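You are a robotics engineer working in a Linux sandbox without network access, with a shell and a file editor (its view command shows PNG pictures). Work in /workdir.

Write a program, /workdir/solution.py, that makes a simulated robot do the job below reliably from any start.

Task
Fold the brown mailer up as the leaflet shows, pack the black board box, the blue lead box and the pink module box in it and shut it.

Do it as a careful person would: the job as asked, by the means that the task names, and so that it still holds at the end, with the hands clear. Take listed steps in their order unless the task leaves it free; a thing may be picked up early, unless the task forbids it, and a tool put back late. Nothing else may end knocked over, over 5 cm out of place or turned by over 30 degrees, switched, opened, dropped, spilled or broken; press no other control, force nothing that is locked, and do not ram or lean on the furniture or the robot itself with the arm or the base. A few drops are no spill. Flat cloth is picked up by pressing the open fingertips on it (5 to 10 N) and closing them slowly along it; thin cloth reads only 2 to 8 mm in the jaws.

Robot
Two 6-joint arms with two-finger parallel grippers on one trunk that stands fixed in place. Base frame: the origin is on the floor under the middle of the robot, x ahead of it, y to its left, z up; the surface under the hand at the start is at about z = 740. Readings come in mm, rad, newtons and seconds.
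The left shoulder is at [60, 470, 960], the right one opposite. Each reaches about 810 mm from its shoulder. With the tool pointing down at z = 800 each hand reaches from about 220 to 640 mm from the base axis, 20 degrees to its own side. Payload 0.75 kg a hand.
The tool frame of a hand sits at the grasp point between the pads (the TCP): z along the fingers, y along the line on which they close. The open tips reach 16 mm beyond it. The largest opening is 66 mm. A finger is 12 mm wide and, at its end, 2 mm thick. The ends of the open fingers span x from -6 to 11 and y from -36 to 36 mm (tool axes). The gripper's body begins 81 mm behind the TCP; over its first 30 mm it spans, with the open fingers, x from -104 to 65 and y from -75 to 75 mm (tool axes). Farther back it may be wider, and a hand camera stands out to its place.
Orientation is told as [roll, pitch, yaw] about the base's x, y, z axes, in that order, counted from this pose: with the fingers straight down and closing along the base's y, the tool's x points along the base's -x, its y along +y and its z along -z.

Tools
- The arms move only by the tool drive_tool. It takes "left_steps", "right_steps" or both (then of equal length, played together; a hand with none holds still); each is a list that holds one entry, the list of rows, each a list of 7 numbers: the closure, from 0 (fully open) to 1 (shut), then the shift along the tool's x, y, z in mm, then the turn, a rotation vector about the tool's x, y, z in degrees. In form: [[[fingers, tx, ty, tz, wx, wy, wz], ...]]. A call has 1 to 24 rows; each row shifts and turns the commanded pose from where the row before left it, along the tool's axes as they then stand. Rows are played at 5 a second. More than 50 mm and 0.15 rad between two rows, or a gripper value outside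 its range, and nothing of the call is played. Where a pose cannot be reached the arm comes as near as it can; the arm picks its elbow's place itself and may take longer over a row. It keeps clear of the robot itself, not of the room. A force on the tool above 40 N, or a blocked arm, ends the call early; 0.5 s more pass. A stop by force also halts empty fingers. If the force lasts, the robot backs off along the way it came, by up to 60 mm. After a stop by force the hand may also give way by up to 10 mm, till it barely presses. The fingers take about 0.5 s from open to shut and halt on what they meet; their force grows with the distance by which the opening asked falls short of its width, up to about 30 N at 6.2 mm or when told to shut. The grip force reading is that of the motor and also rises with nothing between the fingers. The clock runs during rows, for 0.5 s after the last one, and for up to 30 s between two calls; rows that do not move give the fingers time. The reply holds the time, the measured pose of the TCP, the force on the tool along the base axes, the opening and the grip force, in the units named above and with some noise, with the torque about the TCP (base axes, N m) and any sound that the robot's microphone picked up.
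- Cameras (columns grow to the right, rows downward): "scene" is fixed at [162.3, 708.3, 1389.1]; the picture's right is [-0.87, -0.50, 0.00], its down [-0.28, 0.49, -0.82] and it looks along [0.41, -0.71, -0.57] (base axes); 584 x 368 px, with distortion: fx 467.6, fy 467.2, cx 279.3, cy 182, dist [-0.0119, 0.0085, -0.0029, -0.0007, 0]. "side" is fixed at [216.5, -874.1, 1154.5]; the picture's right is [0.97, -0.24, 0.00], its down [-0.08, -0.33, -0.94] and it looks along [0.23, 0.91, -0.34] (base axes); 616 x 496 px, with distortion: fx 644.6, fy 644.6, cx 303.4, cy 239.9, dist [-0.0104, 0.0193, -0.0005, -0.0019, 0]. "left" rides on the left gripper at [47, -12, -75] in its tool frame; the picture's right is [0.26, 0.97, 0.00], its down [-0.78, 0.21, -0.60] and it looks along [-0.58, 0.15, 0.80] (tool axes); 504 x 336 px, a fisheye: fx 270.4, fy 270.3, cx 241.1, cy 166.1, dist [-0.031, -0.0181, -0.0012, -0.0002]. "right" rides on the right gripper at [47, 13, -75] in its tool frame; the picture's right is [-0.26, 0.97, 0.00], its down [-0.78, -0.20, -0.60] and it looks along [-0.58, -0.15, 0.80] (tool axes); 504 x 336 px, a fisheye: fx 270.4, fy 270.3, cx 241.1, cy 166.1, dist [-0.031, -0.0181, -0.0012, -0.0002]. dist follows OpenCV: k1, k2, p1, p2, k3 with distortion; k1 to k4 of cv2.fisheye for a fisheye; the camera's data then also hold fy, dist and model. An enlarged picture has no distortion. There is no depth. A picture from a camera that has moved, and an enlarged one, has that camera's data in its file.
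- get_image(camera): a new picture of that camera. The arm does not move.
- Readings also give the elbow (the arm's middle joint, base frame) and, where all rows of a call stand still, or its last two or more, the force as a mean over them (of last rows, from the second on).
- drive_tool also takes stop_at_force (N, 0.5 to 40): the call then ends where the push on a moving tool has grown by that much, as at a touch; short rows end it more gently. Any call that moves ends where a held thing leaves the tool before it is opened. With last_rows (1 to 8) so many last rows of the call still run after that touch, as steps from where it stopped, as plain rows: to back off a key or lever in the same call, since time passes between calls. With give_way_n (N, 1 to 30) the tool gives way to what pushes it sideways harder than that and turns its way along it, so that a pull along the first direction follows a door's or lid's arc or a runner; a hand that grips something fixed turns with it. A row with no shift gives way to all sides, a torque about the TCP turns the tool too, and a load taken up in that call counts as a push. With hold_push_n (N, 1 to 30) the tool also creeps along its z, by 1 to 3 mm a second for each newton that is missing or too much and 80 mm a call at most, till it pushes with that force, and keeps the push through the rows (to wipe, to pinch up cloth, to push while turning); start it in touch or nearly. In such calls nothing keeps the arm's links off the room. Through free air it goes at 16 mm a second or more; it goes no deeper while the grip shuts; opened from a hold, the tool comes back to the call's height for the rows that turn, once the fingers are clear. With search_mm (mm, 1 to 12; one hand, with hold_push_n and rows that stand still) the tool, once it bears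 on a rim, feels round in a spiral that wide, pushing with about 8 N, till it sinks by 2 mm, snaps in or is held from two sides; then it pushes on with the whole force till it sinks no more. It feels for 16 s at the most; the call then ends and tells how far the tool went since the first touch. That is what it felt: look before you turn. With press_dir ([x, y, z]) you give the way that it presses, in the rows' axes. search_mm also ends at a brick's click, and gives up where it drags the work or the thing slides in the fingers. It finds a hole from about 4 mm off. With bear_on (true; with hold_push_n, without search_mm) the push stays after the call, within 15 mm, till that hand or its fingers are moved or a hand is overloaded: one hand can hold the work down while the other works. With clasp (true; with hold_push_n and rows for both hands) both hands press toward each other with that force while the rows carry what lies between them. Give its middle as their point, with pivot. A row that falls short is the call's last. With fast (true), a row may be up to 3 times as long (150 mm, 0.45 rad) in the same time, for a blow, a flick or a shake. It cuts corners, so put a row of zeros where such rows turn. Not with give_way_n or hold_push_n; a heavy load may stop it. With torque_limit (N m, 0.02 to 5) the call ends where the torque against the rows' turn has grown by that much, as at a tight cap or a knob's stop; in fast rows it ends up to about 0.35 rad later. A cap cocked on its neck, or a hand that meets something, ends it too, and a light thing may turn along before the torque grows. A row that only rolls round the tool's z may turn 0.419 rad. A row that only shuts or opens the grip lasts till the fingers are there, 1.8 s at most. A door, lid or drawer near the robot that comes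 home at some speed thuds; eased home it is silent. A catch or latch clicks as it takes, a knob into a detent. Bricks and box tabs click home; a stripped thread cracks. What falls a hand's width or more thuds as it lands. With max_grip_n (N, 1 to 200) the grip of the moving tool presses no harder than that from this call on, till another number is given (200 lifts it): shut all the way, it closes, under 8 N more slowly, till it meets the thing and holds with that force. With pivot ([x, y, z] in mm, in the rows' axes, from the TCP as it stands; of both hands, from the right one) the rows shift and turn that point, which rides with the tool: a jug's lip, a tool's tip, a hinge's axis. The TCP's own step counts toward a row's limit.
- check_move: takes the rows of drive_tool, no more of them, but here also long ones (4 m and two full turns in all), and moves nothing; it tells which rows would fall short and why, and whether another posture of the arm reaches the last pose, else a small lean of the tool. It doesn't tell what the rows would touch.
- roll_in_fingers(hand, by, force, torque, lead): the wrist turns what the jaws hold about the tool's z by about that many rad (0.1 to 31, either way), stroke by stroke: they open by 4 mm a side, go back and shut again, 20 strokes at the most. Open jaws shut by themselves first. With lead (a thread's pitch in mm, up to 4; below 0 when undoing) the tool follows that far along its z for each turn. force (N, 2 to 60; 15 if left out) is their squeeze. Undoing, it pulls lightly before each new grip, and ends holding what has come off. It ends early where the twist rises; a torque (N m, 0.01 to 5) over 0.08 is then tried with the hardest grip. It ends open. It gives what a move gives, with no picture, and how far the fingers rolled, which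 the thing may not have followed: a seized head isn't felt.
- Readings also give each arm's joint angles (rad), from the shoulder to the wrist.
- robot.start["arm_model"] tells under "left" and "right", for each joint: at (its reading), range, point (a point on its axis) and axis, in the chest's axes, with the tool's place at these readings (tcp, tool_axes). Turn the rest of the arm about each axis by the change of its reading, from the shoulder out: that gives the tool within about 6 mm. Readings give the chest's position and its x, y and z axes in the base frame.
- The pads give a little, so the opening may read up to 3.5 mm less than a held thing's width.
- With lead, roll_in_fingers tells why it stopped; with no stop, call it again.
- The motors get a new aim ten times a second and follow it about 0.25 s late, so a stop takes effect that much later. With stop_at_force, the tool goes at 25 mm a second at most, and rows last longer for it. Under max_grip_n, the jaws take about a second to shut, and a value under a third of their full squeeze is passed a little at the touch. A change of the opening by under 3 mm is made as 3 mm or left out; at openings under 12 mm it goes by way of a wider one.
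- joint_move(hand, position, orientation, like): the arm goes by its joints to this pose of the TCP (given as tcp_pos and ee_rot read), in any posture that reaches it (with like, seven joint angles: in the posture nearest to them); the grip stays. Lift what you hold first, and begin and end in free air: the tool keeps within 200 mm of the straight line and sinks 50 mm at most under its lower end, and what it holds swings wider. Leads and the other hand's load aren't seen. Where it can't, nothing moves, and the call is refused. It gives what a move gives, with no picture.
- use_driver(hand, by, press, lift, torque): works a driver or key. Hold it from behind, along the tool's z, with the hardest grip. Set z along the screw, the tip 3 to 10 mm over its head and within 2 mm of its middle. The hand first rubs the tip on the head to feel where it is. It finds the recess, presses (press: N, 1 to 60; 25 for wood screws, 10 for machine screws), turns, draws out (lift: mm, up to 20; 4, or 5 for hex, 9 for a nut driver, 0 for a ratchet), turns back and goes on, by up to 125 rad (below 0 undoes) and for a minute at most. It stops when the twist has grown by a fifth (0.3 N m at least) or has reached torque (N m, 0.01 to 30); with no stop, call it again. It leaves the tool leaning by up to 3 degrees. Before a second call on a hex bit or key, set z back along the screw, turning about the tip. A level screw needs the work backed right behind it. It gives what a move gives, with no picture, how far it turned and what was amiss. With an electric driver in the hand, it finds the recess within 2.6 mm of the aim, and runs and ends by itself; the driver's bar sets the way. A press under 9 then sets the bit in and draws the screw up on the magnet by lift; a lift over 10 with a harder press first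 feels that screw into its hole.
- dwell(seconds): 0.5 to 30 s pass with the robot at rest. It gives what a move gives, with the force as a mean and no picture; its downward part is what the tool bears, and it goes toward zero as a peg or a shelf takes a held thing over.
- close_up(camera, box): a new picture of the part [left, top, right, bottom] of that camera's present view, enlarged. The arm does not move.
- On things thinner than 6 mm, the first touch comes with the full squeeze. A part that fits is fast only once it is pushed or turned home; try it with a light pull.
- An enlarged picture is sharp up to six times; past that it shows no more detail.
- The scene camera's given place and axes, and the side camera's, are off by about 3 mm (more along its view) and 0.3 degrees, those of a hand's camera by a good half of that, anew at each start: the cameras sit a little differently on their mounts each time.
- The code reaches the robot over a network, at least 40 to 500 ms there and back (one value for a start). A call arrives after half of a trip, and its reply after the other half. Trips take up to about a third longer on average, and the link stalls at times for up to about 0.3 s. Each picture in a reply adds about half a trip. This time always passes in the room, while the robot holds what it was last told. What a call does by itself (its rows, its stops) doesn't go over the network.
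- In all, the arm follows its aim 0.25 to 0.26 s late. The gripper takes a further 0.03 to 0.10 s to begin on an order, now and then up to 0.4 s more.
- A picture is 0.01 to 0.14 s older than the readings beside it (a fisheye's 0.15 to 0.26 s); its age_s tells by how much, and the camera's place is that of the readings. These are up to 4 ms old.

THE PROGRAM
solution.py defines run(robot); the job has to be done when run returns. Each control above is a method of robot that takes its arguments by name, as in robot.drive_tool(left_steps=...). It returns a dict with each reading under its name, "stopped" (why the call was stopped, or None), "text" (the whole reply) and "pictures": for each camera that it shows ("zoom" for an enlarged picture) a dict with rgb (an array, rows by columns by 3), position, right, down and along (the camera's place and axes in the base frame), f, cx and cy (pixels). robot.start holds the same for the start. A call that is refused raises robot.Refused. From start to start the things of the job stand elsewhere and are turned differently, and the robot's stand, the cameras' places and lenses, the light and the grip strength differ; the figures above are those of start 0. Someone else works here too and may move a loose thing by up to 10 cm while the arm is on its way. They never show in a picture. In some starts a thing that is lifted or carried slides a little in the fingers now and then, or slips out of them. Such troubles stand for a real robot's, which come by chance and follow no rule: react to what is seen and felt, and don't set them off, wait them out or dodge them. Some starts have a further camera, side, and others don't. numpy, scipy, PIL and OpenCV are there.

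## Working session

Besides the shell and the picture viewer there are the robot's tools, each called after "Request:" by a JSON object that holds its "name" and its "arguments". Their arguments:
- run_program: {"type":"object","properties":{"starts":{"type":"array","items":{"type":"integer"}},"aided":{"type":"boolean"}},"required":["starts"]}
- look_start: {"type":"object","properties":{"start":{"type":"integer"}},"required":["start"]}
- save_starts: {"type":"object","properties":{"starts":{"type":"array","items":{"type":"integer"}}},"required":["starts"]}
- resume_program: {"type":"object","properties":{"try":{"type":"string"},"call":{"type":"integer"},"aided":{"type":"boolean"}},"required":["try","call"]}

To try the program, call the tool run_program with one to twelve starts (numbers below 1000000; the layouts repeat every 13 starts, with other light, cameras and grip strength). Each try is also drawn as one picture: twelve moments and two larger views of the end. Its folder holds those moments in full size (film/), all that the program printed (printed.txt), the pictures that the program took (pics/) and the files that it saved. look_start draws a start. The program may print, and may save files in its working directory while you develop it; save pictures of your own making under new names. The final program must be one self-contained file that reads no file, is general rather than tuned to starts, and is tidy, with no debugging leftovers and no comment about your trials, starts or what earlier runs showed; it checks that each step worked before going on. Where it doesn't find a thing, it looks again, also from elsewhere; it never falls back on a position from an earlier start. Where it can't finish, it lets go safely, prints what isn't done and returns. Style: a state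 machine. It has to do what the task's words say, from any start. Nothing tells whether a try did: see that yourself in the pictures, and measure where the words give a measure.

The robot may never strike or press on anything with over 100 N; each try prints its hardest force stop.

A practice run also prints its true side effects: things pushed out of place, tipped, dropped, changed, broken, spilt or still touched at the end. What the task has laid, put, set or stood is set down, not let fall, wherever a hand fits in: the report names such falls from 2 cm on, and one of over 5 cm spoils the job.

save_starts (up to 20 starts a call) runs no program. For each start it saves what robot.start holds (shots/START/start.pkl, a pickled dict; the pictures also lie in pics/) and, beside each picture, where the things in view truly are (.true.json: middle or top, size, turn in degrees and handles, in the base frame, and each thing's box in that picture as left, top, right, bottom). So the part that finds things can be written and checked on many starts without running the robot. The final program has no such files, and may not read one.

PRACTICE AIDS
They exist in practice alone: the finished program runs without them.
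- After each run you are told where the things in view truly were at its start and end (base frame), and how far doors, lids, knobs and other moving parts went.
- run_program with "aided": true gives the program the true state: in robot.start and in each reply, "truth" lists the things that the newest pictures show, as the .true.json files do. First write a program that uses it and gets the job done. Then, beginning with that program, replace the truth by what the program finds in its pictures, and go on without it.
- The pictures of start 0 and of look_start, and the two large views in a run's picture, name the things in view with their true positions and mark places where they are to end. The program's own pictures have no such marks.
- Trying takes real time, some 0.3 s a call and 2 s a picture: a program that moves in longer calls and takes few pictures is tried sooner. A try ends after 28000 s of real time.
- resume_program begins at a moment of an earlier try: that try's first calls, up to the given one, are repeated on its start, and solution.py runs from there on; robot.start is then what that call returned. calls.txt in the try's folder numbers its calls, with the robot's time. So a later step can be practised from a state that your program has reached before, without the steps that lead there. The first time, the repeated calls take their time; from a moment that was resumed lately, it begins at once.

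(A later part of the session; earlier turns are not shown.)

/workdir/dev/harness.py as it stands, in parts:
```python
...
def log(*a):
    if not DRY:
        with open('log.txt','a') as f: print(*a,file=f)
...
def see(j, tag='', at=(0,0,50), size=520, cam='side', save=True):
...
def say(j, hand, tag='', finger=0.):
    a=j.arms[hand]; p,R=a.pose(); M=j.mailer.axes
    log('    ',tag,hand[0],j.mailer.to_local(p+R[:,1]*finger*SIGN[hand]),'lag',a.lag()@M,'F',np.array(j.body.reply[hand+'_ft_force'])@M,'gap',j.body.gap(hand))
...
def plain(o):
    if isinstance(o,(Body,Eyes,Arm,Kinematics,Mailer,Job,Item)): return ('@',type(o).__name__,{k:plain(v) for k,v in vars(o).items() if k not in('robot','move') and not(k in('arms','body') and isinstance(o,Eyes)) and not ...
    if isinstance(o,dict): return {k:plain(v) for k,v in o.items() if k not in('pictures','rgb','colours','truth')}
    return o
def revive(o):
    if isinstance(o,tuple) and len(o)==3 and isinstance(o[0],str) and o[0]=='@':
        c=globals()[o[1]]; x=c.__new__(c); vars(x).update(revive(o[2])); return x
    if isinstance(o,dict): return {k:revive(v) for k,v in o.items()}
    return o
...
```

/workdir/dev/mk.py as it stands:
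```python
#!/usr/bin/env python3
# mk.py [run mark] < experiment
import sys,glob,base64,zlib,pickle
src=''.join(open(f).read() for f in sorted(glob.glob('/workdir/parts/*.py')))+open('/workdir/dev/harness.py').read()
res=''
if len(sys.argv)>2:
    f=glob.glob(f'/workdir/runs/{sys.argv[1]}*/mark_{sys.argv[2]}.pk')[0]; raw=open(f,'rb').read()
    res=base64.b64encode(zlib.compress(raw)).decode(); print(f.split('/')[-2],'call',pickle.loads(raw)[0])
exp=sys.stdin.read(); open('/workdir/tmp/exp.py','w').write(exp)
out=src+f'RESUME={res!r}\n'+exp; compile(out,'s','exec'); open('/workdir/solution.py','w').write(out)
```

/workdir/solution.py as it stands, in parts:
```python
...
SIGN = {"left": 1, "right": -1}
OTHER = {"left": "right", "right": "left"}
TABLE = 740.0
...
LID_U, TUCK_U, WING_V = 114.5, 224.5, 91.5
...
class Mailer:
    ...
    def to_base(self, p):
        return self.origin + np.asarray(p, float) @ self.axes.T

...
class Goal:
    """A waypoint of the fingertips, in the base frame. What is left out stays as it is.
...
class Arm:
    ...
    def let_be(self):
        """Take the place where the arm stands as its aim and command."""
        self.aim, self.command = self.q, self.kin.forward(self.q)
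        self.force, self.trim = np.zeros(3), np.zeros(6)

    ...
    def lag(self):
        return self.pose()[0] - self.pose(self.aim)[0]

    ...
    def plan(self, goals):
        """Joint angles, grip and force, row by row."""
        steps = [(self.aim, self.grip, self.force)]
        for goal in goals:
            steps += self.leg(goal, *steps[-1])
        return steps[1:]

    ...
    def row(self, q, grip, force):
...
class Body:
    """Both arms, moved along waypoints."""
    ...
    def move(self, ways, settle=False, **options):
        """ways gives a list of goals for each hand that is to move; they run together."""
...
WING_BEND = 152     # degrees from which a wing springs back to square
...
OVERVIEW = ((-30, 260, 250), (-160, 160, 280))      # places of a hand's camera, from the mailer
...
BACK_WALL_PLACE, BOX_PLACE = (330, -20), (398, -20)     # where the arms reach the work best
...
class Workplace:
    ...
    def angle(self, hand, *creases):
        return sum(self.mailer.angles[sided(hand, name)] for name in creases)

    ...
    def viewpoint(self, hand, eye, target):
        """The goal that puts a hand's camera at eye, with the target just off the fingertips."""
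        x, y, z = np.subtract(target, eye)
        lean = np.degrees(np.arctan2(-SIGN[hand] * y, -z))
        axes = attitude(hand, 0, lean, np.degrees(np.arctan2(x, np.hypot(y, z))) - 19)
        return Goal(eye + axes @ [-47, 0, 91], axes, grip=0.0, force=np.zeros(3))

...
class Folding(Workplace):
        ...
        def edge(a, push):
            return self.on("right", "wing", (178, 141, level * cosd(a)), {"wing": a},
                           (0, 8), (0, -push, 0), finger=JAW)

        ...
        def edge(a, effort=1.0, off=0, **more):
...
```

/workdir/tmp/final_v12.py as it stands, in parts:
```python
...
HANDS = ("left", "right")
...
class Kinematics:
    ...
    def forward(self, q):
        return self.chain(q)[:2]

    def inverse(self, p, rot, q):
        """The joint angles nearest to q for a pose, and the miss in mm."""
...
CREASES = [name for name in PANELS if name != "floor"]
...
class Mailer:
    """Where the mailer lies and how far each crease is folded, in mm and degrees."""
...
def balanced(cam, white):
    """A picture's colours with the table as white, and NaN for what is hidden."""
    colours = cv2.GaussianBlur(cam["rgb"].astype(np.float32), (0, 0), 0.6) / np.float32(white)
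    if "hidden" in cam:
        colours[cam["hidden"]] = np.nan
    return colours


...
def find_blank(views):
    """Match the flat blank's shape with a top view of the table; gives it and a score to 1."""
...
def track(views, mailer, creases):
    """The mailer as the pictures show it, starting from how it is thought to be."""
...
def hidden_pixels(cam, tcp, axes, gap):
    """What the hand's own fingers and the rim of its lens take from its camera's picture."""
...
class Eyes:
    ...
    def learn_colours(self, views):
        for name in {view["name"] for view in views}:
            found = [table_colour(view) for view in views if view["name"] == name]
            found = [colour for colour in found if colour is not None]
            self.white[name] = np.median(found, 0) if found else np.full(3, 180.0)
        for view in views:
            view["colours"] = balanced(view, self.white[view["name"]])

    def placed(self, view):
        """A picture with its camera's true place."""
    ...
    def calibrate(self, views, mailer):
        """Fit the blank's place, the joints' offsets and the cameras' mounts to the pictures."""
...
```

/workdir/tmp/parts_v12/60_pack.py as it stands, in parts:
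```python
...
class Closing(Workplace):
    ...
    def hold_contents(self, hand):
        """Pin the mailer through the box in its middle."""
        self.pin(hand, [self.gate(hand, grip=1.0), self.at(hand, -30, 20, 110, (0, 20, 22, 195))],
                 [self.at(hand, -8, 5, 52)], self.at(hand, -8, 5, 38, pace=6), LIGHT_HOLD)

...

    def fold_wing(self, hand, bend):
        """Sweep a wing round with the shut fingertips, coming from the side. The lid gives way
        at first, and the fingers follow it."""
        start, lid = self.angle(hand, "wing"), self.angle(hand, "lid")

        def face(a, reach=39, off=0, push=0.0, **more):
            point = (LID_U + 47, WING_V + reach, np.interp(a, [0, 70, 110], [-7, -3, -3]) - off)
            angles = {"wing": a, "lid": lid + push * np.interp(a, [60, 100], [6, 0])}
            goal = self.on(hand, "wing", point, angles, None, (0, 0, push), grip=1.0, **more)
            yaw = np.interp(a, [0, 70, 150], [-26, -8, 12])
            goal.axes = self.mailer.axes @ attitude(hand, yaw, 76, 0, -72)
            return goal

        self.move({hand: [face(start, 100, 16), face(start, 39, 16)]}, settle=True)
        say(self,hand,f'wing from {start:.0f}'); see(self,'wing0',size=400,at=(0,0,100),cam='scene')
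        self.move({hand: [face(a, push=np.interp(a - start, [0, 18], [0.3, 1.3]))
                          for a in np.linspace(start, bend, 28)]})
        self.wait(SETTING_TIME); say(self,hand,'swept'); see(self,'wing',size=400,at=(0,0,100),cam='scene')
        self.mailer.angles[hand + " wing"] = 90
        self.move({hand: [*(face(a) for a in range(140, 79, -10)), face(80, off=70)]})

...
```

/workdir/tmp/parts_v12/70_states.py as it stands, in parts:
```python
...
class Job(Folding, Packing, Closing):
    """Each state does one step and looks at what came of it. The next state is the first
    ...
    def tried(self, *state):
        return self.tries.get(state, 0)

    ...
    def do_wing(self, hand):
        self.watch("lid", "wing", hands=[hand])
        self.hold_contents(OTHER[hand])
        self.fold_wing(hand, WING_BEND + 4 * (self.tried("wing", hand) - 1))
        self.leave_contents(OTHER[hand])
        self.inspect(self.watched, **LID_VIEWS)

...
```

View /workdir/tmp/m.png

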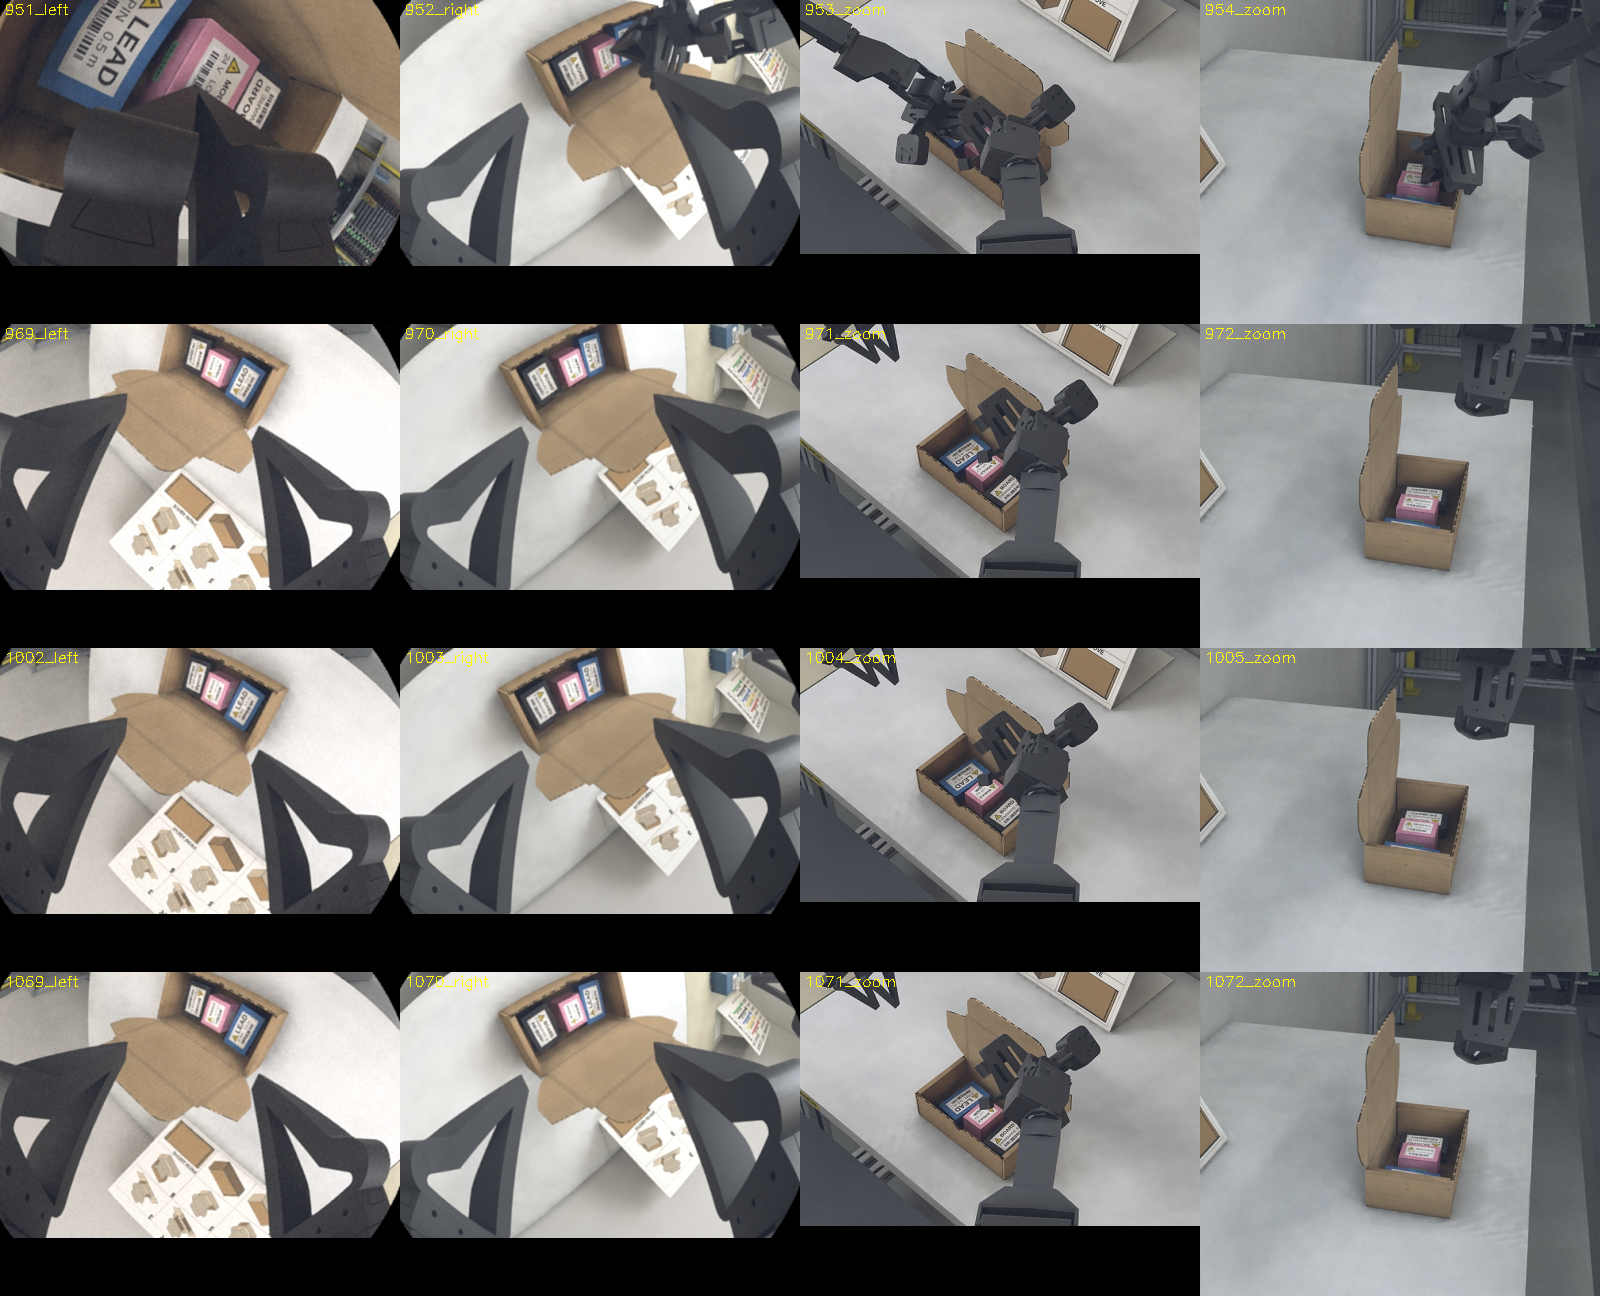

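```bash
cd /workdir; cat > tmp/e_wing.py <<'E'
UNTIL='wing_right3'
_dw=Job.do_wing
def do_wing(self,hand):
    global SEE
    SEE=True
    log('model',{k:round(v) for k,v in self.mailer.angles.items()}, self.mailer.x, self.mailer.y, self.mailer.heading)
    _dw(self,hand)
Job.do_wing=do_wing
E
python3 dev/mk.py < tmp/e_wing.py
```

```text
(no output)
```

Request:
{"name": "run_program", "arguments": {"starts": [910004], "aided": true}}

```text
start 910004: the program ran to its end; ended at 2328 s after 1147 calls; force stops 0; side effects: none; picture: runs/127_start910004/film.png
truly, at the start (base frame, mm): brown mailer middle [398.0, -119.0, 741.0], turned -111.0 degrees; black board box middle [574.0, -363.0, 749.0], turned -156.0 degrees; brown mailer inside top [401.0, -120.0, 743.0], turned -111.0 degrees; blue lead box middle [557.0, 314.0, 750.0], turned -136.0 degrees; pink module box middle [446.0, -351.0, 757.0], turned 108.0 degrees; brown mailer right lid wing middle [517.0, -285.0, 741.0], turned to 0.0 degrees (shut 90.0, open 0.0); brown mailer right back ear middle [432.0, -265.0, 741.0], turned to 0.0 degrees (shut 90.0, open 0.0); brown mailer right wall top middle [339.0, -273.0, 741.0], turned to 0.0 degrees (shut 90.0, open 0.0); brown mailer right outer wall middle [351.0, -243.0, 741.0], turned to -0.0 degrees (shut 90.0, open 0.0); brown mailer right inner wall middle [328.0, -303.0, 741.0], turned to 0.0 degrees (shut 90.0, open 0.0); brown mailer left front ear middle [363.0, 28.0, 741.0], turned to -0.0 degrees (shut 90.0, open 0.0); brown mailer lid middle [556.0, -179.0, 741.0], turned to -0.0 degrees (shut 90.0, open 0.0); brown mailer back wall middle [478.0, -149.0, 741.0], turned to -0.0 degrees (shut 90.0, open 0.0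); brown mailer left outer wall middle [445.0, 5.0, 741.0], turned to -0.0 degrees (shut 90.0, open 0.0); brown mailer tuck flap middle [631.0, -207.0, 741.0], turned to -0.0 degrees (shut 90.0, open 0.0); brown mailer left wall top middle [456.0, 35.0, 741.0], turned to 0.0 degrees (shut 90.0, open 0.0)
truly, at the end (base frame, mm): brown mailer middle [408.0, -25.0, 741.0], turned -89.0 degrees; black board box middle [417.0, -78.0, 752.0], turned -175.0 degrees; brown mailer inside top [412.0, -24.0, 743.0], turned -89.0 degrees; blue lead box middle [413.0, 32.0, 753.0], turned 178.0 degrees; pink module box middle [412.0, -21.0, 760.0], turned -179.0 degrees; brown mailer left wall top middle [406.0, 76.0, 799.0], turned to 93.9 degrees (shut 90.0, open 0.0); brown mailer right wall top middle [411.0, -125.0, 799.0], turned to 92.4 degrees (shut 90.0, open 0.0); brown mailer left lid wing middle [407.0, 67.0, 776.0], turned to 90.8 degrees (shut 90.0, open 0.0); brown mailer right lid wing middle [411.0, -117.0, 776.0], turned to 88.9 degrees (shut 90.0, open 0.0); brown mailer left outer wall middle [406.0, 79.0, 771.0], turned to 89.5 degrees (shut 90.0, open 0.0); brown mailer left inner wall middle [406.0, 72.0, 771.0], turned to 85.4 degrees (shut 90.0, open 0.0); brown mailer right outer wall middle [411.0, -128.0, 771.0], turned to 89.5 degrees (shut 90.0, open 0.0); brown mailer right inner wall middle [411.0, -121.0, 771.0], turned to 86.9 degrees (shut 90.0, open 0.0); brown mailer lid middle [409.0, -25.0, 797.0], turned to 91.5 degrees (shut 90.0, open 0.0); brown mailer front wall middle [351.0, -26.0, 770.0], turned to 89.4 degrees (shut 90.0, open 0.0); brown mailer tuck flap middle [355.0, -26.0, 769.0], turned to 88.0 degrees (shut 90.0, open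 0.0)
truly, parts that move: brown mailer right lid wing turns from 90 (shut) to 0 (open) degrees: 0 at the start, -35.9 to 147.8 on the way, 88.9 at the end; brown mailer right back ear turns from 90 (shut) to 0 (open) degrees: 0 at the start, -73.9 to 148.7 on the way, 89.5 at the end; brown mailer right wall top turns from 90 (shut) to 0 (open) degrees: 0 at the start, -0.8 to 98.2 on the way, 92.4 at the end; brown mailer right outer wall turns from 90 (shut) to 0 (open) degrees: -0 at the start, -0.1 to 91.1 on the way, 89.5 at the end; brown mailer right inner wall turns from 90 (shut) to 0 (open) degrees: 0 at the start, -0.1 to 110.2 on the way, 86.9 at the end; brown mailer left front ear turns from 90 (shut) to 0 (open) degrees: -0 at the start, -72.9 to 155.8 on the way, 89.5 at the end; brown mailer lid turns from 90 (shut) to 0 (open) degrees: -0 at the start, -10.9 to 91.5 on the way, 91.5 at the end; brown mailer back wall turns from 90 (shut) to 0 (open) degrees: -0 at the start, -0.1 to 160.8 on the way, 90.9 at the end
trouble: the arm was stopped: stopped in row 5 (right hand): the held thing left the tool; the commanded pose is now the measured one
ALL DONE
handle2 handle3 handle4 search2 pack_pink2 .. lid1
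```

```bash
cd /workdir; cp tmp/final_v12.py solution.py; R=runs/127_start910004; grep -n "survey" $R/log.txt | head -3; sed -n '/MARK handle1/,/MARK back_wall1/p' $R/log.txt | cut -c1-220; echo ......; sed -n '/MARK wing_right1/,/MARK lid1/p' $R/log.txt | cut -c1-260; sed -n '/def raise_wing/,/def start_front/p' parts/50_walls.py
```

```text
1:MARK survey1 0 t=0
4:survey 0.7826517224311829 2381 [array([-0.2, -0.1, -0.3,  1.2, -0.5, -0.8]), array([-2.4, -0.1, -0.2,  5. ,  0.8, -4.6])]
MARK handle1 207 t=283
GLANCE
   glance 0 201672 201672
GLANCE
   glance 0 206238 206238
     met 1.4 r [ 182.7 -142.5    0.9] lag [ 5.2 -1.6  0.9] F [ 7.5 -7.   1.4] gap 66.1
LOOK 238 338 -23 -2.0 err 3.0 0.1 0.0 RW=1(0) |
MARK handle2 238 t=343
GLANCE
   glance 0 201805 201805
GLANCE
   glance 0 205740 205740
     met 1.2 r [ 181.3 -143.     0.9] lag [ 3.9 -2.   1.1] F [ 4.4 -8.8  1.3] gap 66.1
LOOK 272 338 -23 -2.2 err 3.2 0.1 -0.2 RW=1(0) |
MARK handle3 272 t=410
GLANCE
   glance 0 201830 201830
GLANCE
   glance 0 207040 207040
     met 1.0 r [ 181.4 -142.7    1. ] lag [ 4.1 -1.8  1.5] F [ 6.1 -7.8  2.6] gap 66.1
LOOK 306 339 -24 -2.4 err 3.2 -0.1 -0.4 RW=10(9) |
MARK handle4 306 t=476
GLANCE
   glance 0 202286 202286
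GLANCE
   glance 0 207483 207483
     met 0.7 r [ 180.5 -140.3    1.3] lag [3.1 0.5 2.3] F [ 7.6 -6.9  4.3] gap 66.1
LOOK 339 340 -23 -2.6 err 3.5 -0.5 0.4 RW=44(45) |
MARK back_wall1 339 t=541
......
MARK wing_right1 1012 t=2031
model {'front': 90, 'back': 91, 'lid': -2, 'tuck': 0, 'left front ear': 94, 'left back ear': 91, 'left wing': 0, 'left outer': 90, 'left rim': 90, 'left inner': 90, 'right front ear': 89, 'right back ear': 88, 'right wing': -5, 'right outer': 90, 'right rim': 
GLANCE
   glance 0 68667 68667
GLANCE
   glance 0 58865 58865
     wing from -5 r [  84.7 -129.1  105.3] lag [ 0.3 -0.9 -0.7] F [-1.2  0.2 -1.6] gap 0.0
  T 0 wing0 (405.0, -25.0, 741.0, 1.0, 0) back=90 front=90 LI=86 LO=90 LR=93 RBE=90 RFE=90 RI=87 RO=90 RR=93 RW=-4
     swept r [ 37.7 -62.4 107.9] lag [ 3.5 -3.3  1. ] F [-2.8 -2.6  2. ] gap 0.0
  T 1 wing (405.0, -25.0, 741.0, 1.0, 0) back=89 front=90 LI=87 LO=90 LR=93 lid=-3 RBE=90 RI=87 RO=90 RR=93 RW=148
LOOK 1047 409 -27 1.1 err 3.5 -0.6 0.1 lid=-4(-2) RW=89(88) | LI=87 RI=87
  items black [  8.1 -54.1  12. ] 4 t0 blue [ 7.  55.9 13. ] -3 t0 pink [ 4.1  2.9 20. ] 0 t0
MARK wing_left1 1047 t=2106
model {'front': 90, 'back': 91, 'lid': -4, 'tuck': 0, 'left front ear': 94, 'left back ear': 91, 'left wing': 0, 'left outer': 90, 'left rim': 90, 'left inner': 90, 'right front ear': 89, 'right back ear': 88, 'right wing': 89, 'right outer': 90, 'right rim': 
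GLANCE
   glance 0 72260 72260
GLANCE
   glance 0 62827 62827
     wing from -0 l [ 83.7 129.2 105.2] lag [ 0.9 -1.3  0.2] F [ 6.  -2.4 -2.2] gap 0.0
  T 2 wing0 (406.0, -26.0, 741.0, 1.0, 0) back=89 front=90 LBE=90 LI=87 LO=90 LR=93 RBE=90 RI=87 RO=90 RR=93
     swept l [ 38.4  58.7 107.1] lag [ 2.4 -0.5 -0.6] F [-4.3  2.5  1.6] gap 0.0
  T 3 wing (406.0, -26.0, 741.0, 1.0, 0) back=89 front=90 LBE=90 LI=87 LO=90 LR=93 LW=152 lid=-3 RI=87 RO=90 RR=93
LOOK 1082 410 -26 1.2 err 3.4 -0.8 0.2 lid=-4(-2) LW=93(91) | LFE=90 LI=87 RI=87
  items black [  8.1 -54.1  12. ] 4 t0 blue [ 7.  55.9 13. ] -3 t0 pink [ 4.1  2.9 20. ] 0 t0
MARK lid1 1082 t=2188
    def raise_wing(self):
        """Bend up the right wing, which serves as a handle for the walls."""
        self.hold("left", 172, 35, (0, 35, 6))
        level = self.meet_edge("right", 178, 141, 4.5)

        def edge(a, push):
            return self.on("right", "wing", (178, 141, level * cosd(a)), {"wing": a},
                           (0, 8), (0, -push, 0), finger=JAW)

        self.move({"right": [edge(a, 4) for a in [*LIFT_STEPS, *range(40, 81, 4)]]})
        self.wait(6)
        self.mailer.angles["right wing"] = 38
        self.move({"right": [*(edge(a, 0) for a in range(72, 30, -8)),
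                             self.at("right", 170, 175, 70, (0, 20))],
                   **self.brace("right", (0, 0, 0))})
        self.let_go("left")

    def take_wing(self):
        back, wing = self.angle("right", "back"), self.angle("right", "wing")
        lid = self.angle("right", "lid") if back > 15 else 0
        u, v, z, lean = (np.interp(back, [0, 80], ends)
                         for ends in ((150, 60), (180, 240), (110, 170), (35, 50)))
        self.move({"right": [self.at("right", u, v, z, (0, lean, 0, 90), grip=0.68),
                             self.by_wing(back, wing, lid, reach=152 + back / 4)]}, settle=True)
        self.move({"right": [self.by_wing(back, wing, lid, pace=8), Goal(grip=1.0, rows=4)]})
        say(self,'right','wing')
        if self.body.gap("right") < 0.8:
            raise Trouble("the wing is not in the fingers")

    def start_front_crease(self):
```

```bash
cd /workdir; for d in runs/125_* runs/126_* runs/127_*; do echo "$d $(stat -c %y $d/solution.py | cut -c12-19) $(ls -tr $d/pics | head -1 | xargs -I{} stat -c %y $d/pics/{} | cut -c12-19) $(stat -c %y $d/film.png | cut -c12-19)"; done; grep real runs/127*/log.txt; cat runs/126_start910004/pics/970_right.json; echo; cat runs/126_start910004/pics/971_zoom.json; ls runs/126_start910004/pics | grep png | sort -n | head -30 | tr '\n' ' '; nproc; uptime
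```

```text
runs/125_start155 08:04:27 00:00:00 00:00:00
runs/125_start156 08:04:25 00:00:00 00:00:00
runs/125_start157 08:04:09 00:00:00 00:00:00
runs/125_start158 08:04:25 00:00:00 00:00:00
runs/125_start159 08:04:11 00:00:00 00:00:00
runs/125_start160 08:03:56 00:00:00 00:00:00
runs/125_start161 08:04:26 00:00:00 00:00:00
runs/125_start162 08:03:56 00:00:00 00:00:00
runs/125_start163 08:03:57 00:00:00 00:00:00
runs/125_start164 08:03:54 00:00:00 00:00:00
runs/125_start165 08:04:07 00:00:00 00:00:00
runs/125_start166 08:04:06 00:00:00 00:00:00
runs/126_start130011 08:55:25 00:00:00 00:00:00
runs/126_start13006 08:55:23 00:00:00 00:00:00
runs/126_start260012 08:55:28 00:00:00 00:00:00
runs/126_start26007 08:55:43 00:00:00 00:00:00
runs/126_start390000 08:55:10 00:00:00 00:00:00
runs/126_start39008 08:55:11 00:00:00 00:00:00
runs/126_start520001 08:55:11 00:00:00 00:00:00
runs/126_start52009 08:55:26 00:00:00 00:00:00
runs/126_start650002 08:55:10 00:00:00 00:00:00
runs/126_start65010 08:55:44 00:00:00 00:00:00
runs/126_start780003 08:55:43 00:00:00 00:00:00
runs/126_start910004 08:55:44 00:00:00 00:00:00
runs/127_start910004 09:47:19 00:00:00 00:00:00
real 1565.3270983695984
{"position": [259.3, -185.4, 1066.3], "right": [0.2406, 0.7639, 0.5988], "down": [0.6334, -0.5911, 0.4995], "along": [0.7355, 0.2591, -0.6261], "f": 270.4, "cx": 241.1, "cy": 166.1, "fy": 270.3, "dist": [-0.031, -0.0181, -0.0012, -0.0002], "model": "fisheye", "age_s": 0.247}
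{"position": [-308.5, -847.9, 2148.7], "right": [0.6785, -0.7346, 0.0], "down": [-0.5465, -0.5047, -0.6683], "along": [0.491, 0.4534, -0.7439], "f": 1487.2, "cx": 381.3, "cy": 118.9, "age_s": 0.098}000_left.png 000_right.png 000_scene.png 000_side.png 001_left.png 002_right.png 003_scene.png 004_side.png 006_left.png 007_right.png 010_left.png 011_right.png 013_left.png 014_right.png 017_left.png 018_right.png 020_left.png 021_right.png 024_left.png 025_right.png 027_left.png 028_right.png 030_zoom.png 031_zoom.png 034_left.png 035_right.png 036_scene.png 037_side.png 043_right.png 048_left.png 2
 10:14:52 up 21:39,  0 users,  load average: 0.08, 0.23, 1.25
```

```bash
cd /workdir; cat parts/22_track.py; sed -n '/^class Kinematics/,/^class \|^# ---/p' parts/10_geometry.py; grep -n "wing\|WING" parts/10_geometry.py
```

```text
# ---------------------------------------------------------------- following the mailer

def blank_map():
    """For each square millimetre of the flat blank, the number of its panel counted from one."""
    cells = np.zeros((440, 480), np.uint8)
    for number, outline in enumerate(OUTLINES.values(), 1):
        cv2.fillPoly(cells, [np.round(outline[:, 1::-1] + [240, 140]).astype(np.int32)], number)
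    return cells


BLANK_MAP = blank_map()


def panel_at(points):
    cells = np.clip(points[..., :2] + [140.5, 240.5], 0, [439, 479]).astype(int)
    return BLANK_MAP[cells[..., 0], cells[..., 1]].astype(int) - 1


def cut_edges():
    """Points along the edges where the card is cut, and the numbers of their panels."""
    borders = [border_samples(panel[3], 2.5) for panel in PANELS.values()]
    points = [flat[panel_at(flat + 2 * outward) < 0] for flat, outward in borders]
    return np.vstack(points), np.repeat(np.arange(len(points)), list(map(len, points)))


CUT_POINTS, CUT_PANELS = cut_edges()


def add_evidence(cam):
    """Mark where a picture shows card, where it surely does not, and where it has edges."""
    colours = cam["colours"]
    light = (brownness(colours) < 0.06) & (colours.mean(-1) > 0.55)
    cam["votes"] = is_card(colours).astype(np.float32) - light
    shade = np.log(colours.sum(-1) + 0.2)
    slope = np.hypot(cv2.Sobel(shade, -1, 1, 0), cv2.Sobel(shade, -1, 0, 1)) / 8
    edges = cv2.GaussianBlur(np.minimum(slope / 0.06, 1), (0, 0), 1) - 0.33
    cam["edges"] = np.where(grown(cam["votes"] > 0, 3), edges, 0).astype(np.float32)


def support(views, mailer):
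    """How well the pictures bear out a mailer, by its silhouette and its cut edges."""
    frames = mailer.frames()
    rots, shifts = map(np.array, zip(*frames.values()))
    places = np.einsum("nij,nj->ni", rots[CUT_PANELS], CUT_POINTS) + shifts[CUT_PANELS]
    local = (places - shifts[:, None]) @ rots
    numbers = np.arange(len(frames))[:, None]
    total = 0.0
    for cam in views:
        total += (cam["votes"] * silhouette(cam, frames)).sum()
        ray = (cam["position"] - shifts[:, None]) @ rots - local
        part = (CARD / 2 - local[..., 2]) / (ray[..., 2] + 1e-9)
        covered = (part > 0.01) & (panel_at(local + part[..., None] * ray) == numbers)
        pixels = project(cam, places[~covered.any(0)])
        once = np.unique(pixels // 4 @ [1, 9999], return_index=True)[1]
        total += 30 * np.nansum(sample(cam["edges"], pixels[None, once]))
    return total


def scan(views, mailer, move, steps):
    """The best of these steps along one way in which the mailer may differ."""
    options = [mailer.changed(move, step * np.array(list(move.values()))) for step in steps]
    gains = [support(views, option) - 5 * abs(step) if step == 0 or option.is_likely(move) else -np.inf
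             for option, step in zip(options, steps)]
    return options[int(np.argmax(gains))]


def refined(views, mailer, creases, reaches):
    keys = [*PLACE, *creases]
    x = fit_contours(lambda x: (views, mailer.changed(keys, x)),
                     [15, 15, 5] + [3] * len(creases), reaches)[0]
    return mailer.changed(keys, x)


def located(views, mailer):
    """The mailer, slid and turned to about where the pictures show it."""
    for cam in views:
        add_evidence(cam)
    for steps in (np.arange(-120, 121, 12), np.arange(-36, 37, 6), np.arange(-9, 10, 3)):
        for move in ({"x": 1}, {"y": 1}, {"heading": 0.3}):
            mailer = scan(views, mailer, move, steps)
    return mailer


def has_moved(views, mailer):
    seen = located(views, mailer)
    shift = np.linalg.norm(seen.origin - mailer.origin) + 2 * abs(seen.heading - mailer.heading)
    log('   glance',round(shift),round(support(views, seen)),round(support(views, mailer)))
    return shift > 8 and support(views, seen) > 1.15 * support(views, mailer)


def track(views, mailer, creases):
    """The mailer as the pictures show it, starting from how it is thought to be."""
    mailer = refined(views, located(views, mailer), [], [8, 5])
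    moves = [{name: 1} for name in creases]
    moves += [{name: 1, parent: -1} for name in creases for parent in creases
              if parent == PANELS[name][0] and PANELS[name][2] == PANELS[parent][2]]
    fits = []
    for order in (moves, moves[::-1]):
        fit = mailer
        for span, step in ((20, 4), (132, 4), (24, 3), (6, 1)):
            for move in order:
                fit = scan(views, fit, move, np.arange(-span, span + 1, step))
        fits.append(refined(views, fit, creases, [5, 3]))
    return max(fits, key=lambda fit: support(views, fit))
class Kinematics:
    """The six turning joints of one arm, from robot.start["arm_model"]."""

    JOINTS = [0, 1, 3, 4, 5, 6]

    def __init__(self, start, hand):
        model = start["arm_model"][hand]
        chest = np.array([0.0, 0.0, round(start["chest position"][2])])
        self.home = np.array(model["at"])[self.JOINTS]
        self.limits = np.array(model["range"])[self.JOINTS]
        self.limits[2, 0] = np.radians(15)      # the elbow is never stretched right out
        self.points = np.array(model["point"])[self.JOINTS] + chest
        self.axes = unit(np.array(model["axis"])[self.JOINTS])
        self.tcp = np.array(model["tcp"]) + chest
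        self.tool = Rotation.from_matrix(np.array(model["tool_axes"]).T).as_matrix()

    def chain(self, q):
        """TCP, tool axes, and each joint's point and axis."""
        rot, shift, points, axes = np.eye(3), np.zeros(3), [], []
        for point, axis, angle in zip(self.points, self.axes, q - self.home):
            points.append(rot @ point + shift)
            axes.append(rot @ axis)
            step = from_rotvec(axis * angle)
            shift = shift + rot @ (point - step @ point)
            rot = rot @ step
        return rot @ self.tcp + shift, rot @ self.tool, np.array(points), np.array(axes)

    def forward(self, q):
        return self.chain(q)[:2]

    def inverse(self, p, rot, q):
        """The joint angles nearest to q for a pose, and the miss in mm."""
        q = np.array(q, float)
        for _ in range(40):
            here, axes_now, points, axes = self.chain(q)
            miss = np.r_[p - here, 200 * to_rotvec(rot @ axes_now.T)]
            if np.abs(miss).max() < 0.02:
                break
            jac = np.vstack([np.cross(axes, here - points).T, 200 * axes.T])
            step = np.linalg.solve(jac.T @ jac + 4 * np.eye(6), jac.T @ miss)
            step *= min(1.0, 0.4 / (np.abs(step).max() + 1e-12))
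            q = np.clip(q + step, self.limits[:, 0] + 0.03, self.limits[:, 1] - 0.03)
        return q, float(np.linalg.norm(miss))


# ---------------------------------------------------------------- the mailer
64:    spins the tool, pitch swings the fingers ahead, lean swings them inward, and yaw turns all
123:LID_U, TUCK_U, WING_V = 114.5, 224.5, 91.5
142:    wing = [(116, WING_V), (116, 95), (122, 108), (132, 120), (146, 132), (162, 141),
143:            (201, 141), (218.5, WING_V)]
148:                ("wing", "lid", WING_V, wing),
```

Request:
{"name": "save_starts", "arguments": {"starts": [910004]}}

```text
shots/910004: start.pkl, pics/000_scene.true.json, pics/000_right.true.json, pics/000_left.true.json, pics/000_side.true.json
```

```bash
cd /workdir; cat > tmp/replay.py <<'E'
import sys,json,pickle,glob,os,time
import numpy as np, cv2
sys.path.insert(0,'/workdir/tmp')
import final_v12 as S
from final_v12 import *
np.set_printoptions(precision=1,suppress=True,linewidth=170)
P='/workdir/runs/126_start910004/pics/'
start=pickle.load(open('/workdir/shots/910004/start.pkl','rb'))
class R: pass
r=R(); r.start=start
j=Job(r)
mount={}
for h in HANDS:
    tcp,ax=j.arms[h].kin.forward(j.arms[h].q); v=start['pictures'][h]
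    C=np.array([v['right'],v['down'],v['along']]).T
    mount[h]=(ax.T@(np.array(v['position'])-tcp),ax.T@C)
def load(n,gap=66,zoomname=None):
    f=glob.glob(P+f'{n:03d}_*.png')[0]; name=f.split('_')[-1][:-4]
    v=json.load(open(f[:-4]+'.json')); v={k:(np.array(x) if isinstance(x,list) and k!='dist' else x) for k,x in v.items()}
    v['rgb']=cv2.imread(f)[:,:,::-1].copy()
    if name=='zoom': name='scene' if np.linalg.norm(v['position']-start['pictures']['scene']['position'])<5 else 'side'
    v['name']=name
    if name in HANDS:
        C=Rotation.from_matrix(np.array([v['right'],v['down'],v['along']]).T).as_matrix()
        ax=C@np.linalg.inv(mount[name][1]); ax=Rotation.from_matrix(ax).as_matrix(); tcp=v['position']-ax@mount[name][0]
        k=j.arms[name].kin
        q,miss=min((k.inverse(tcp,ax,np.array([*k.home[:5],s])) for s in (0,-2,2)),key=lambda a:round(a[1]))
        v.update(q=q,hidden=hidden_pixels(v,*k.forward(q),gap))
    return v
first=[load(n) for n in (1,2,3,4)]
j.eyes.learn_colours(first)
views=[load(n) for n in (6,7,10,11,13,14,17,18,20,21,24,25,27,28,30,31)]
j.eyes.learn_colours(views)
blank,score=find_blank(views)
m,agree=j.eyes.calibrate(views,blank)
print('survey',score,agree,m.x,m.y,m.heading,[np.degrees(a.offsets) for a in j.arms.values()])
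def look(*ns): return [j.eyes.placed(dict(v,colours=balanced(v,j.eyes.white[v['name']]))) for v in map(load,ns)]
A={k:(90 if not any(w in k for w in('lid','tuck','wing')) else 0) for k in CREASES}
for w0 in (0,):
    m=Mailer(404,-31,0,dict(A))
    m=track(look(933,934,936,937,938,939),m,['lid','right wing'])
    print('before',m.x,m.y,m.heading,m.angles['lid'],m.angles['right wing'])
for ns in ((966,967,969,970,971,972),(999,1000,1002,1003,1004,1005),(1033,1034,1036,1037,1038,1039),(1066,1067,1069,1070,1071,1072)):
    m.angles['right wing']=90
    m=track(look(*ns),m,['lid','right wing'])
    print(ns[0],round(m.x,1),round(m.y,1),round(m.heading,1),round(m.angles['lid']),round(m.angles['right wing']))
E
time python3 tmp/replay.py
```

```text
survey 0.7821752429008484 2384 400.8587557489592 -119.28321850641026 -20.789322016528658 [array([-0.2, -0.1, -0.3,  1.2, -0.5, -0.8]), array([-2.4, -0.1, -0.3,  5.1,  0.8, -4.6])]
before 401.7326856066731 -24.27451361132555 -0.12369726836560788 -0.7022163962296518 -4.858189170597843
966 403.4 -26.3 -0.1 0 -3
999 405.1 -28.1 -0.0 -1 -4
1033 406.2 -29.5 0.0 -2 -5
1066 407.6 -31.1 0.1 -2 -5
real	0m33.740s
user	0m34.356s
sys	0m0.255s
```

```bash
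cd /workdir; python3 - <<'E'
import sys; sys.path.insert(0,'dev')
def rep(f,a,b):
    s=open(f).read(); assert s.count(a)==1,(f,a,s.count(a)); open(f,'w').write(s.replace(a,b))
rep('parts/60_pack.py','''    def fold_wing(self, hand, bend):
        """Sweep a wing round with the shut fingertips, coming from the side. The lid gives way
        at first, and the fingers follow it."""''','''    def fold_wing(self, hand, bend, deeper):
        """Sweep a wing round with the shut fingertips, coming from the side. The lid gives way
        at first, and the fingers follow it. deeper puts them that much farther behind its edge."""''')
rep('parts/60_pack.py','''            point = (LID_U + 47, WING_V + reach, np.interp(a, [0, 70, 110], [-7, -3, -3]) - off)
''','''            point = (LID_U + 47 + deeper / 2, WING_V + reach - np.interp(a, [60, 120], [deeper, 0]),
                     np.interp(a, [0, 70, 110], [-7, -3, -3]) - off)
''')
rep('parts/70_states.py','''        self.hold_contents(OTHER[hand])
        self.fold_wing(hand, WING_BEND + 4 * (self.tried("wing", hand) - 1))
''','''        again = self.tried("wing", hand) - 1
        self.hold_contents(OTHER[hand])
        self.fold_wing(hand, WING_BEND + 4 * again, 7 * min(again, 2) if self.angle(hand, "wing") < 45 else 0)
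''')
E
cat > tmp/e2.py <<'E'
SEE=True; UNTIL='lid1'
_mv=Body.move
def split(j):
    def mv(ways,**k):
        g=ways.get('right')
        if g and len(g)==28 and j.tried('wing','right')==1:
            for a,b in ((0,3),(3,6),(6,10),(10,28)):
                j.body.move({'right':g[a:b]},**k)
                say(j,'right',f'part {b}')
                if b<28: see(j,f'part{b}',size=200,at=(60,-110,100),cam='side')
            return
        j.body.move(ways,**k)
        if g and len(g)==2 and k.get('settle') and j.tried('wing','right')<=2:
            see(j,'side0',size=200,at=(60,-110,100),cam='side'); see(j,'scene0',size=200,at=(60,-110,100),cam='scene')
            p=j.body.robot.get_image(camera='right')['pictures']['right']; cv2.imwrite(f's{j.body.robot.film:02d}.png',p['rgb'][:,:,::-1]); j.body.robot.film+=1
    j.move=mv
_b=begin
def begin(robot):
    j=_b(robot); split(j); return j
E
echo "" | python3 dev/mk.py; cp solution.py tmp/devb.py
sed -e 's/final_v12/devb/g' -e '/^for ns in/,$d' tmp/replay.py > tmp/mkmark.py; cat >> tmp/mkmark.py <<'E'
j.mailer=m
for h,n in (('left',933),('right',934)):
    j.arms[h].q=load(n)['q']; j.arms[h].let_be()
origin=np.clip(m.origin,[340,-70,TABLE],[420,30,TABLE])
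for eye in OVERVIEW:
    for h in HANDS:
        a=j.arms[h]
        for st in a.plan([j.viewpoint(h,origin+np.multiply(eye,[1,SIGN[h],1]),m.to_base([20,0,30])),Goal(rows=2)]): a.row(*st)
for h,n in (('left',936),('right',937)):
    a=j.arms[h]; a.q=load(n)['q']; print(h,a.lag(),np.degrees(a.aim-a.q))
j.packed={'black','blue','pink'}; j.clicked={'left':2,'right':2}
j.tries={('side_wall','left'):1,('side_wall','right'):1,('pack','black'):1,('centre',BOX_PLACE):1}
old=pickle.load(open('/workdir/runs/127_start910004/mark_wing_right1.pk','rb'))[1]['job']
oj=revive(old); j.items=oj.items; j.cams=oj.cams; j.body.reply=oj.body.reply
pickle.dump((876,dict(job=plain(j),state=('wing','right'))),open('/workdir/runs/126_start910004/mark_wing_right1.pk','wb'))
E
python3 tmp/mkmark.py && python3 dev/mk.py 126_start910004 wing_right1 < tmp/e2.py
```

```text
survey 0.7821752429008484 2384 400.8587557489592 -119.28321850641026 -20.789322016528658 [array([-0.2, -0.1, -0.3,  1.2, -0.5, -0.8]), array([-2.4, -0.1, -0.3,  5.1,  0.8, -4.6])]
before 401.7326856066731 -24.27451361132555 -0.12369726836560788 -0.7022163962296518 -4.858189170597843
left [-0.8 -2.3  1.9] [-0.3 -0.1  0.5  0.2 -0.3 -0.1]
right [-3.4 -6.2 -4.7] [-0.2  0.9 -1.9  0.9  1.2 -0.4]
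126_start910004 call 876
```

```bash
cd /workdir; for f in $(ls -d runs/1[01][0-9]_*/log.txt runs/9[0-9]_*/log.txt 2>/dev/null); do sed -n '/MARK handle/,/MARK back_wall1/p' $f | grep " met \|^LOOK" | paste - - | awk -v f=$f '{print substr(f,6,14), $0}' | sed -e 's/  */ /g' -e 's/gap.*LOOK [0-9]* [0-9]* [-0-9]* [-0-9.]*//' ; done | tail -24; sed -n '/def start_flap/,/def raise_side/p' parts/50_walls.py
```

```text
105_start130/l met 1.2 r [ 180.3 -140.4 1.4] lag [2.8 0.5 1.9] F [ 8.8 -6.2 0.6]  err 0.9 -1.6 -0.1 RW=34(35) |
105_start134/l met 1.6 r [ 180.2 -141.1 1.6] lag [ 2.8 -0.2 1.6] F [ 7.8 -6.2 0.6]  err 1.7 0.7 -0.2 RW=35(36) |
112_start132/l met 2.3 r [ 179.7 -140.9 2.3] lag [2. 0.1 1.6] F [ 5.5 -6.2 -0.7]  err 5.9 -2.9 0.5 RW=30(30) |
112_start134/l met 1.2 r [ 183.4 -141.2 1.8] lag [ 6.3 -0.3 2.3] F [ 5.3 -10.4 1.5]  err 2.2 0.6 -0.1 RW=36(37) |
    def start_flap(self, hand):
        """Lift a side flap by its edge till that edge stays off the table."""
        level = self.meet_edge(hand, 0, EDGE_V, 4)

        def edge(a, push):
            return self.on_flap(hand, 0, a, EDGE_V - INNER_V, -level * cosd(a), (0, 8),
                                push * np.array([0, -cosd(min(a, 15)), sind(min(a, 15))]), finger=JAW)

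        self.move({hand: [edge(a, 4) for a in LIFT_STEPS]})
        sag = np.clip(-self.arms[hand].lag()[2], 0, 10)
        say(self,hand,'Z lifted',JAW)
        self.move({hand: [edge(a, 4) for a in np.arange(39, 40 + 1.4 * sag, 1.25)]})
        say(self,hand,'Z more',JAW)
        self.wait(10)
        self.mailer.angles.update({hand + " rim": 10, hand + " inner": 10})
        self.move({hand: [*(edge(a, 0) for a in range(34, 15, -6)),
                          self.at(hand, 0, 245, 40, finger=JAW)],
                   **self.brace(hand, (0, 0, 0))})

    def raise_side_wall(self, hand):
```

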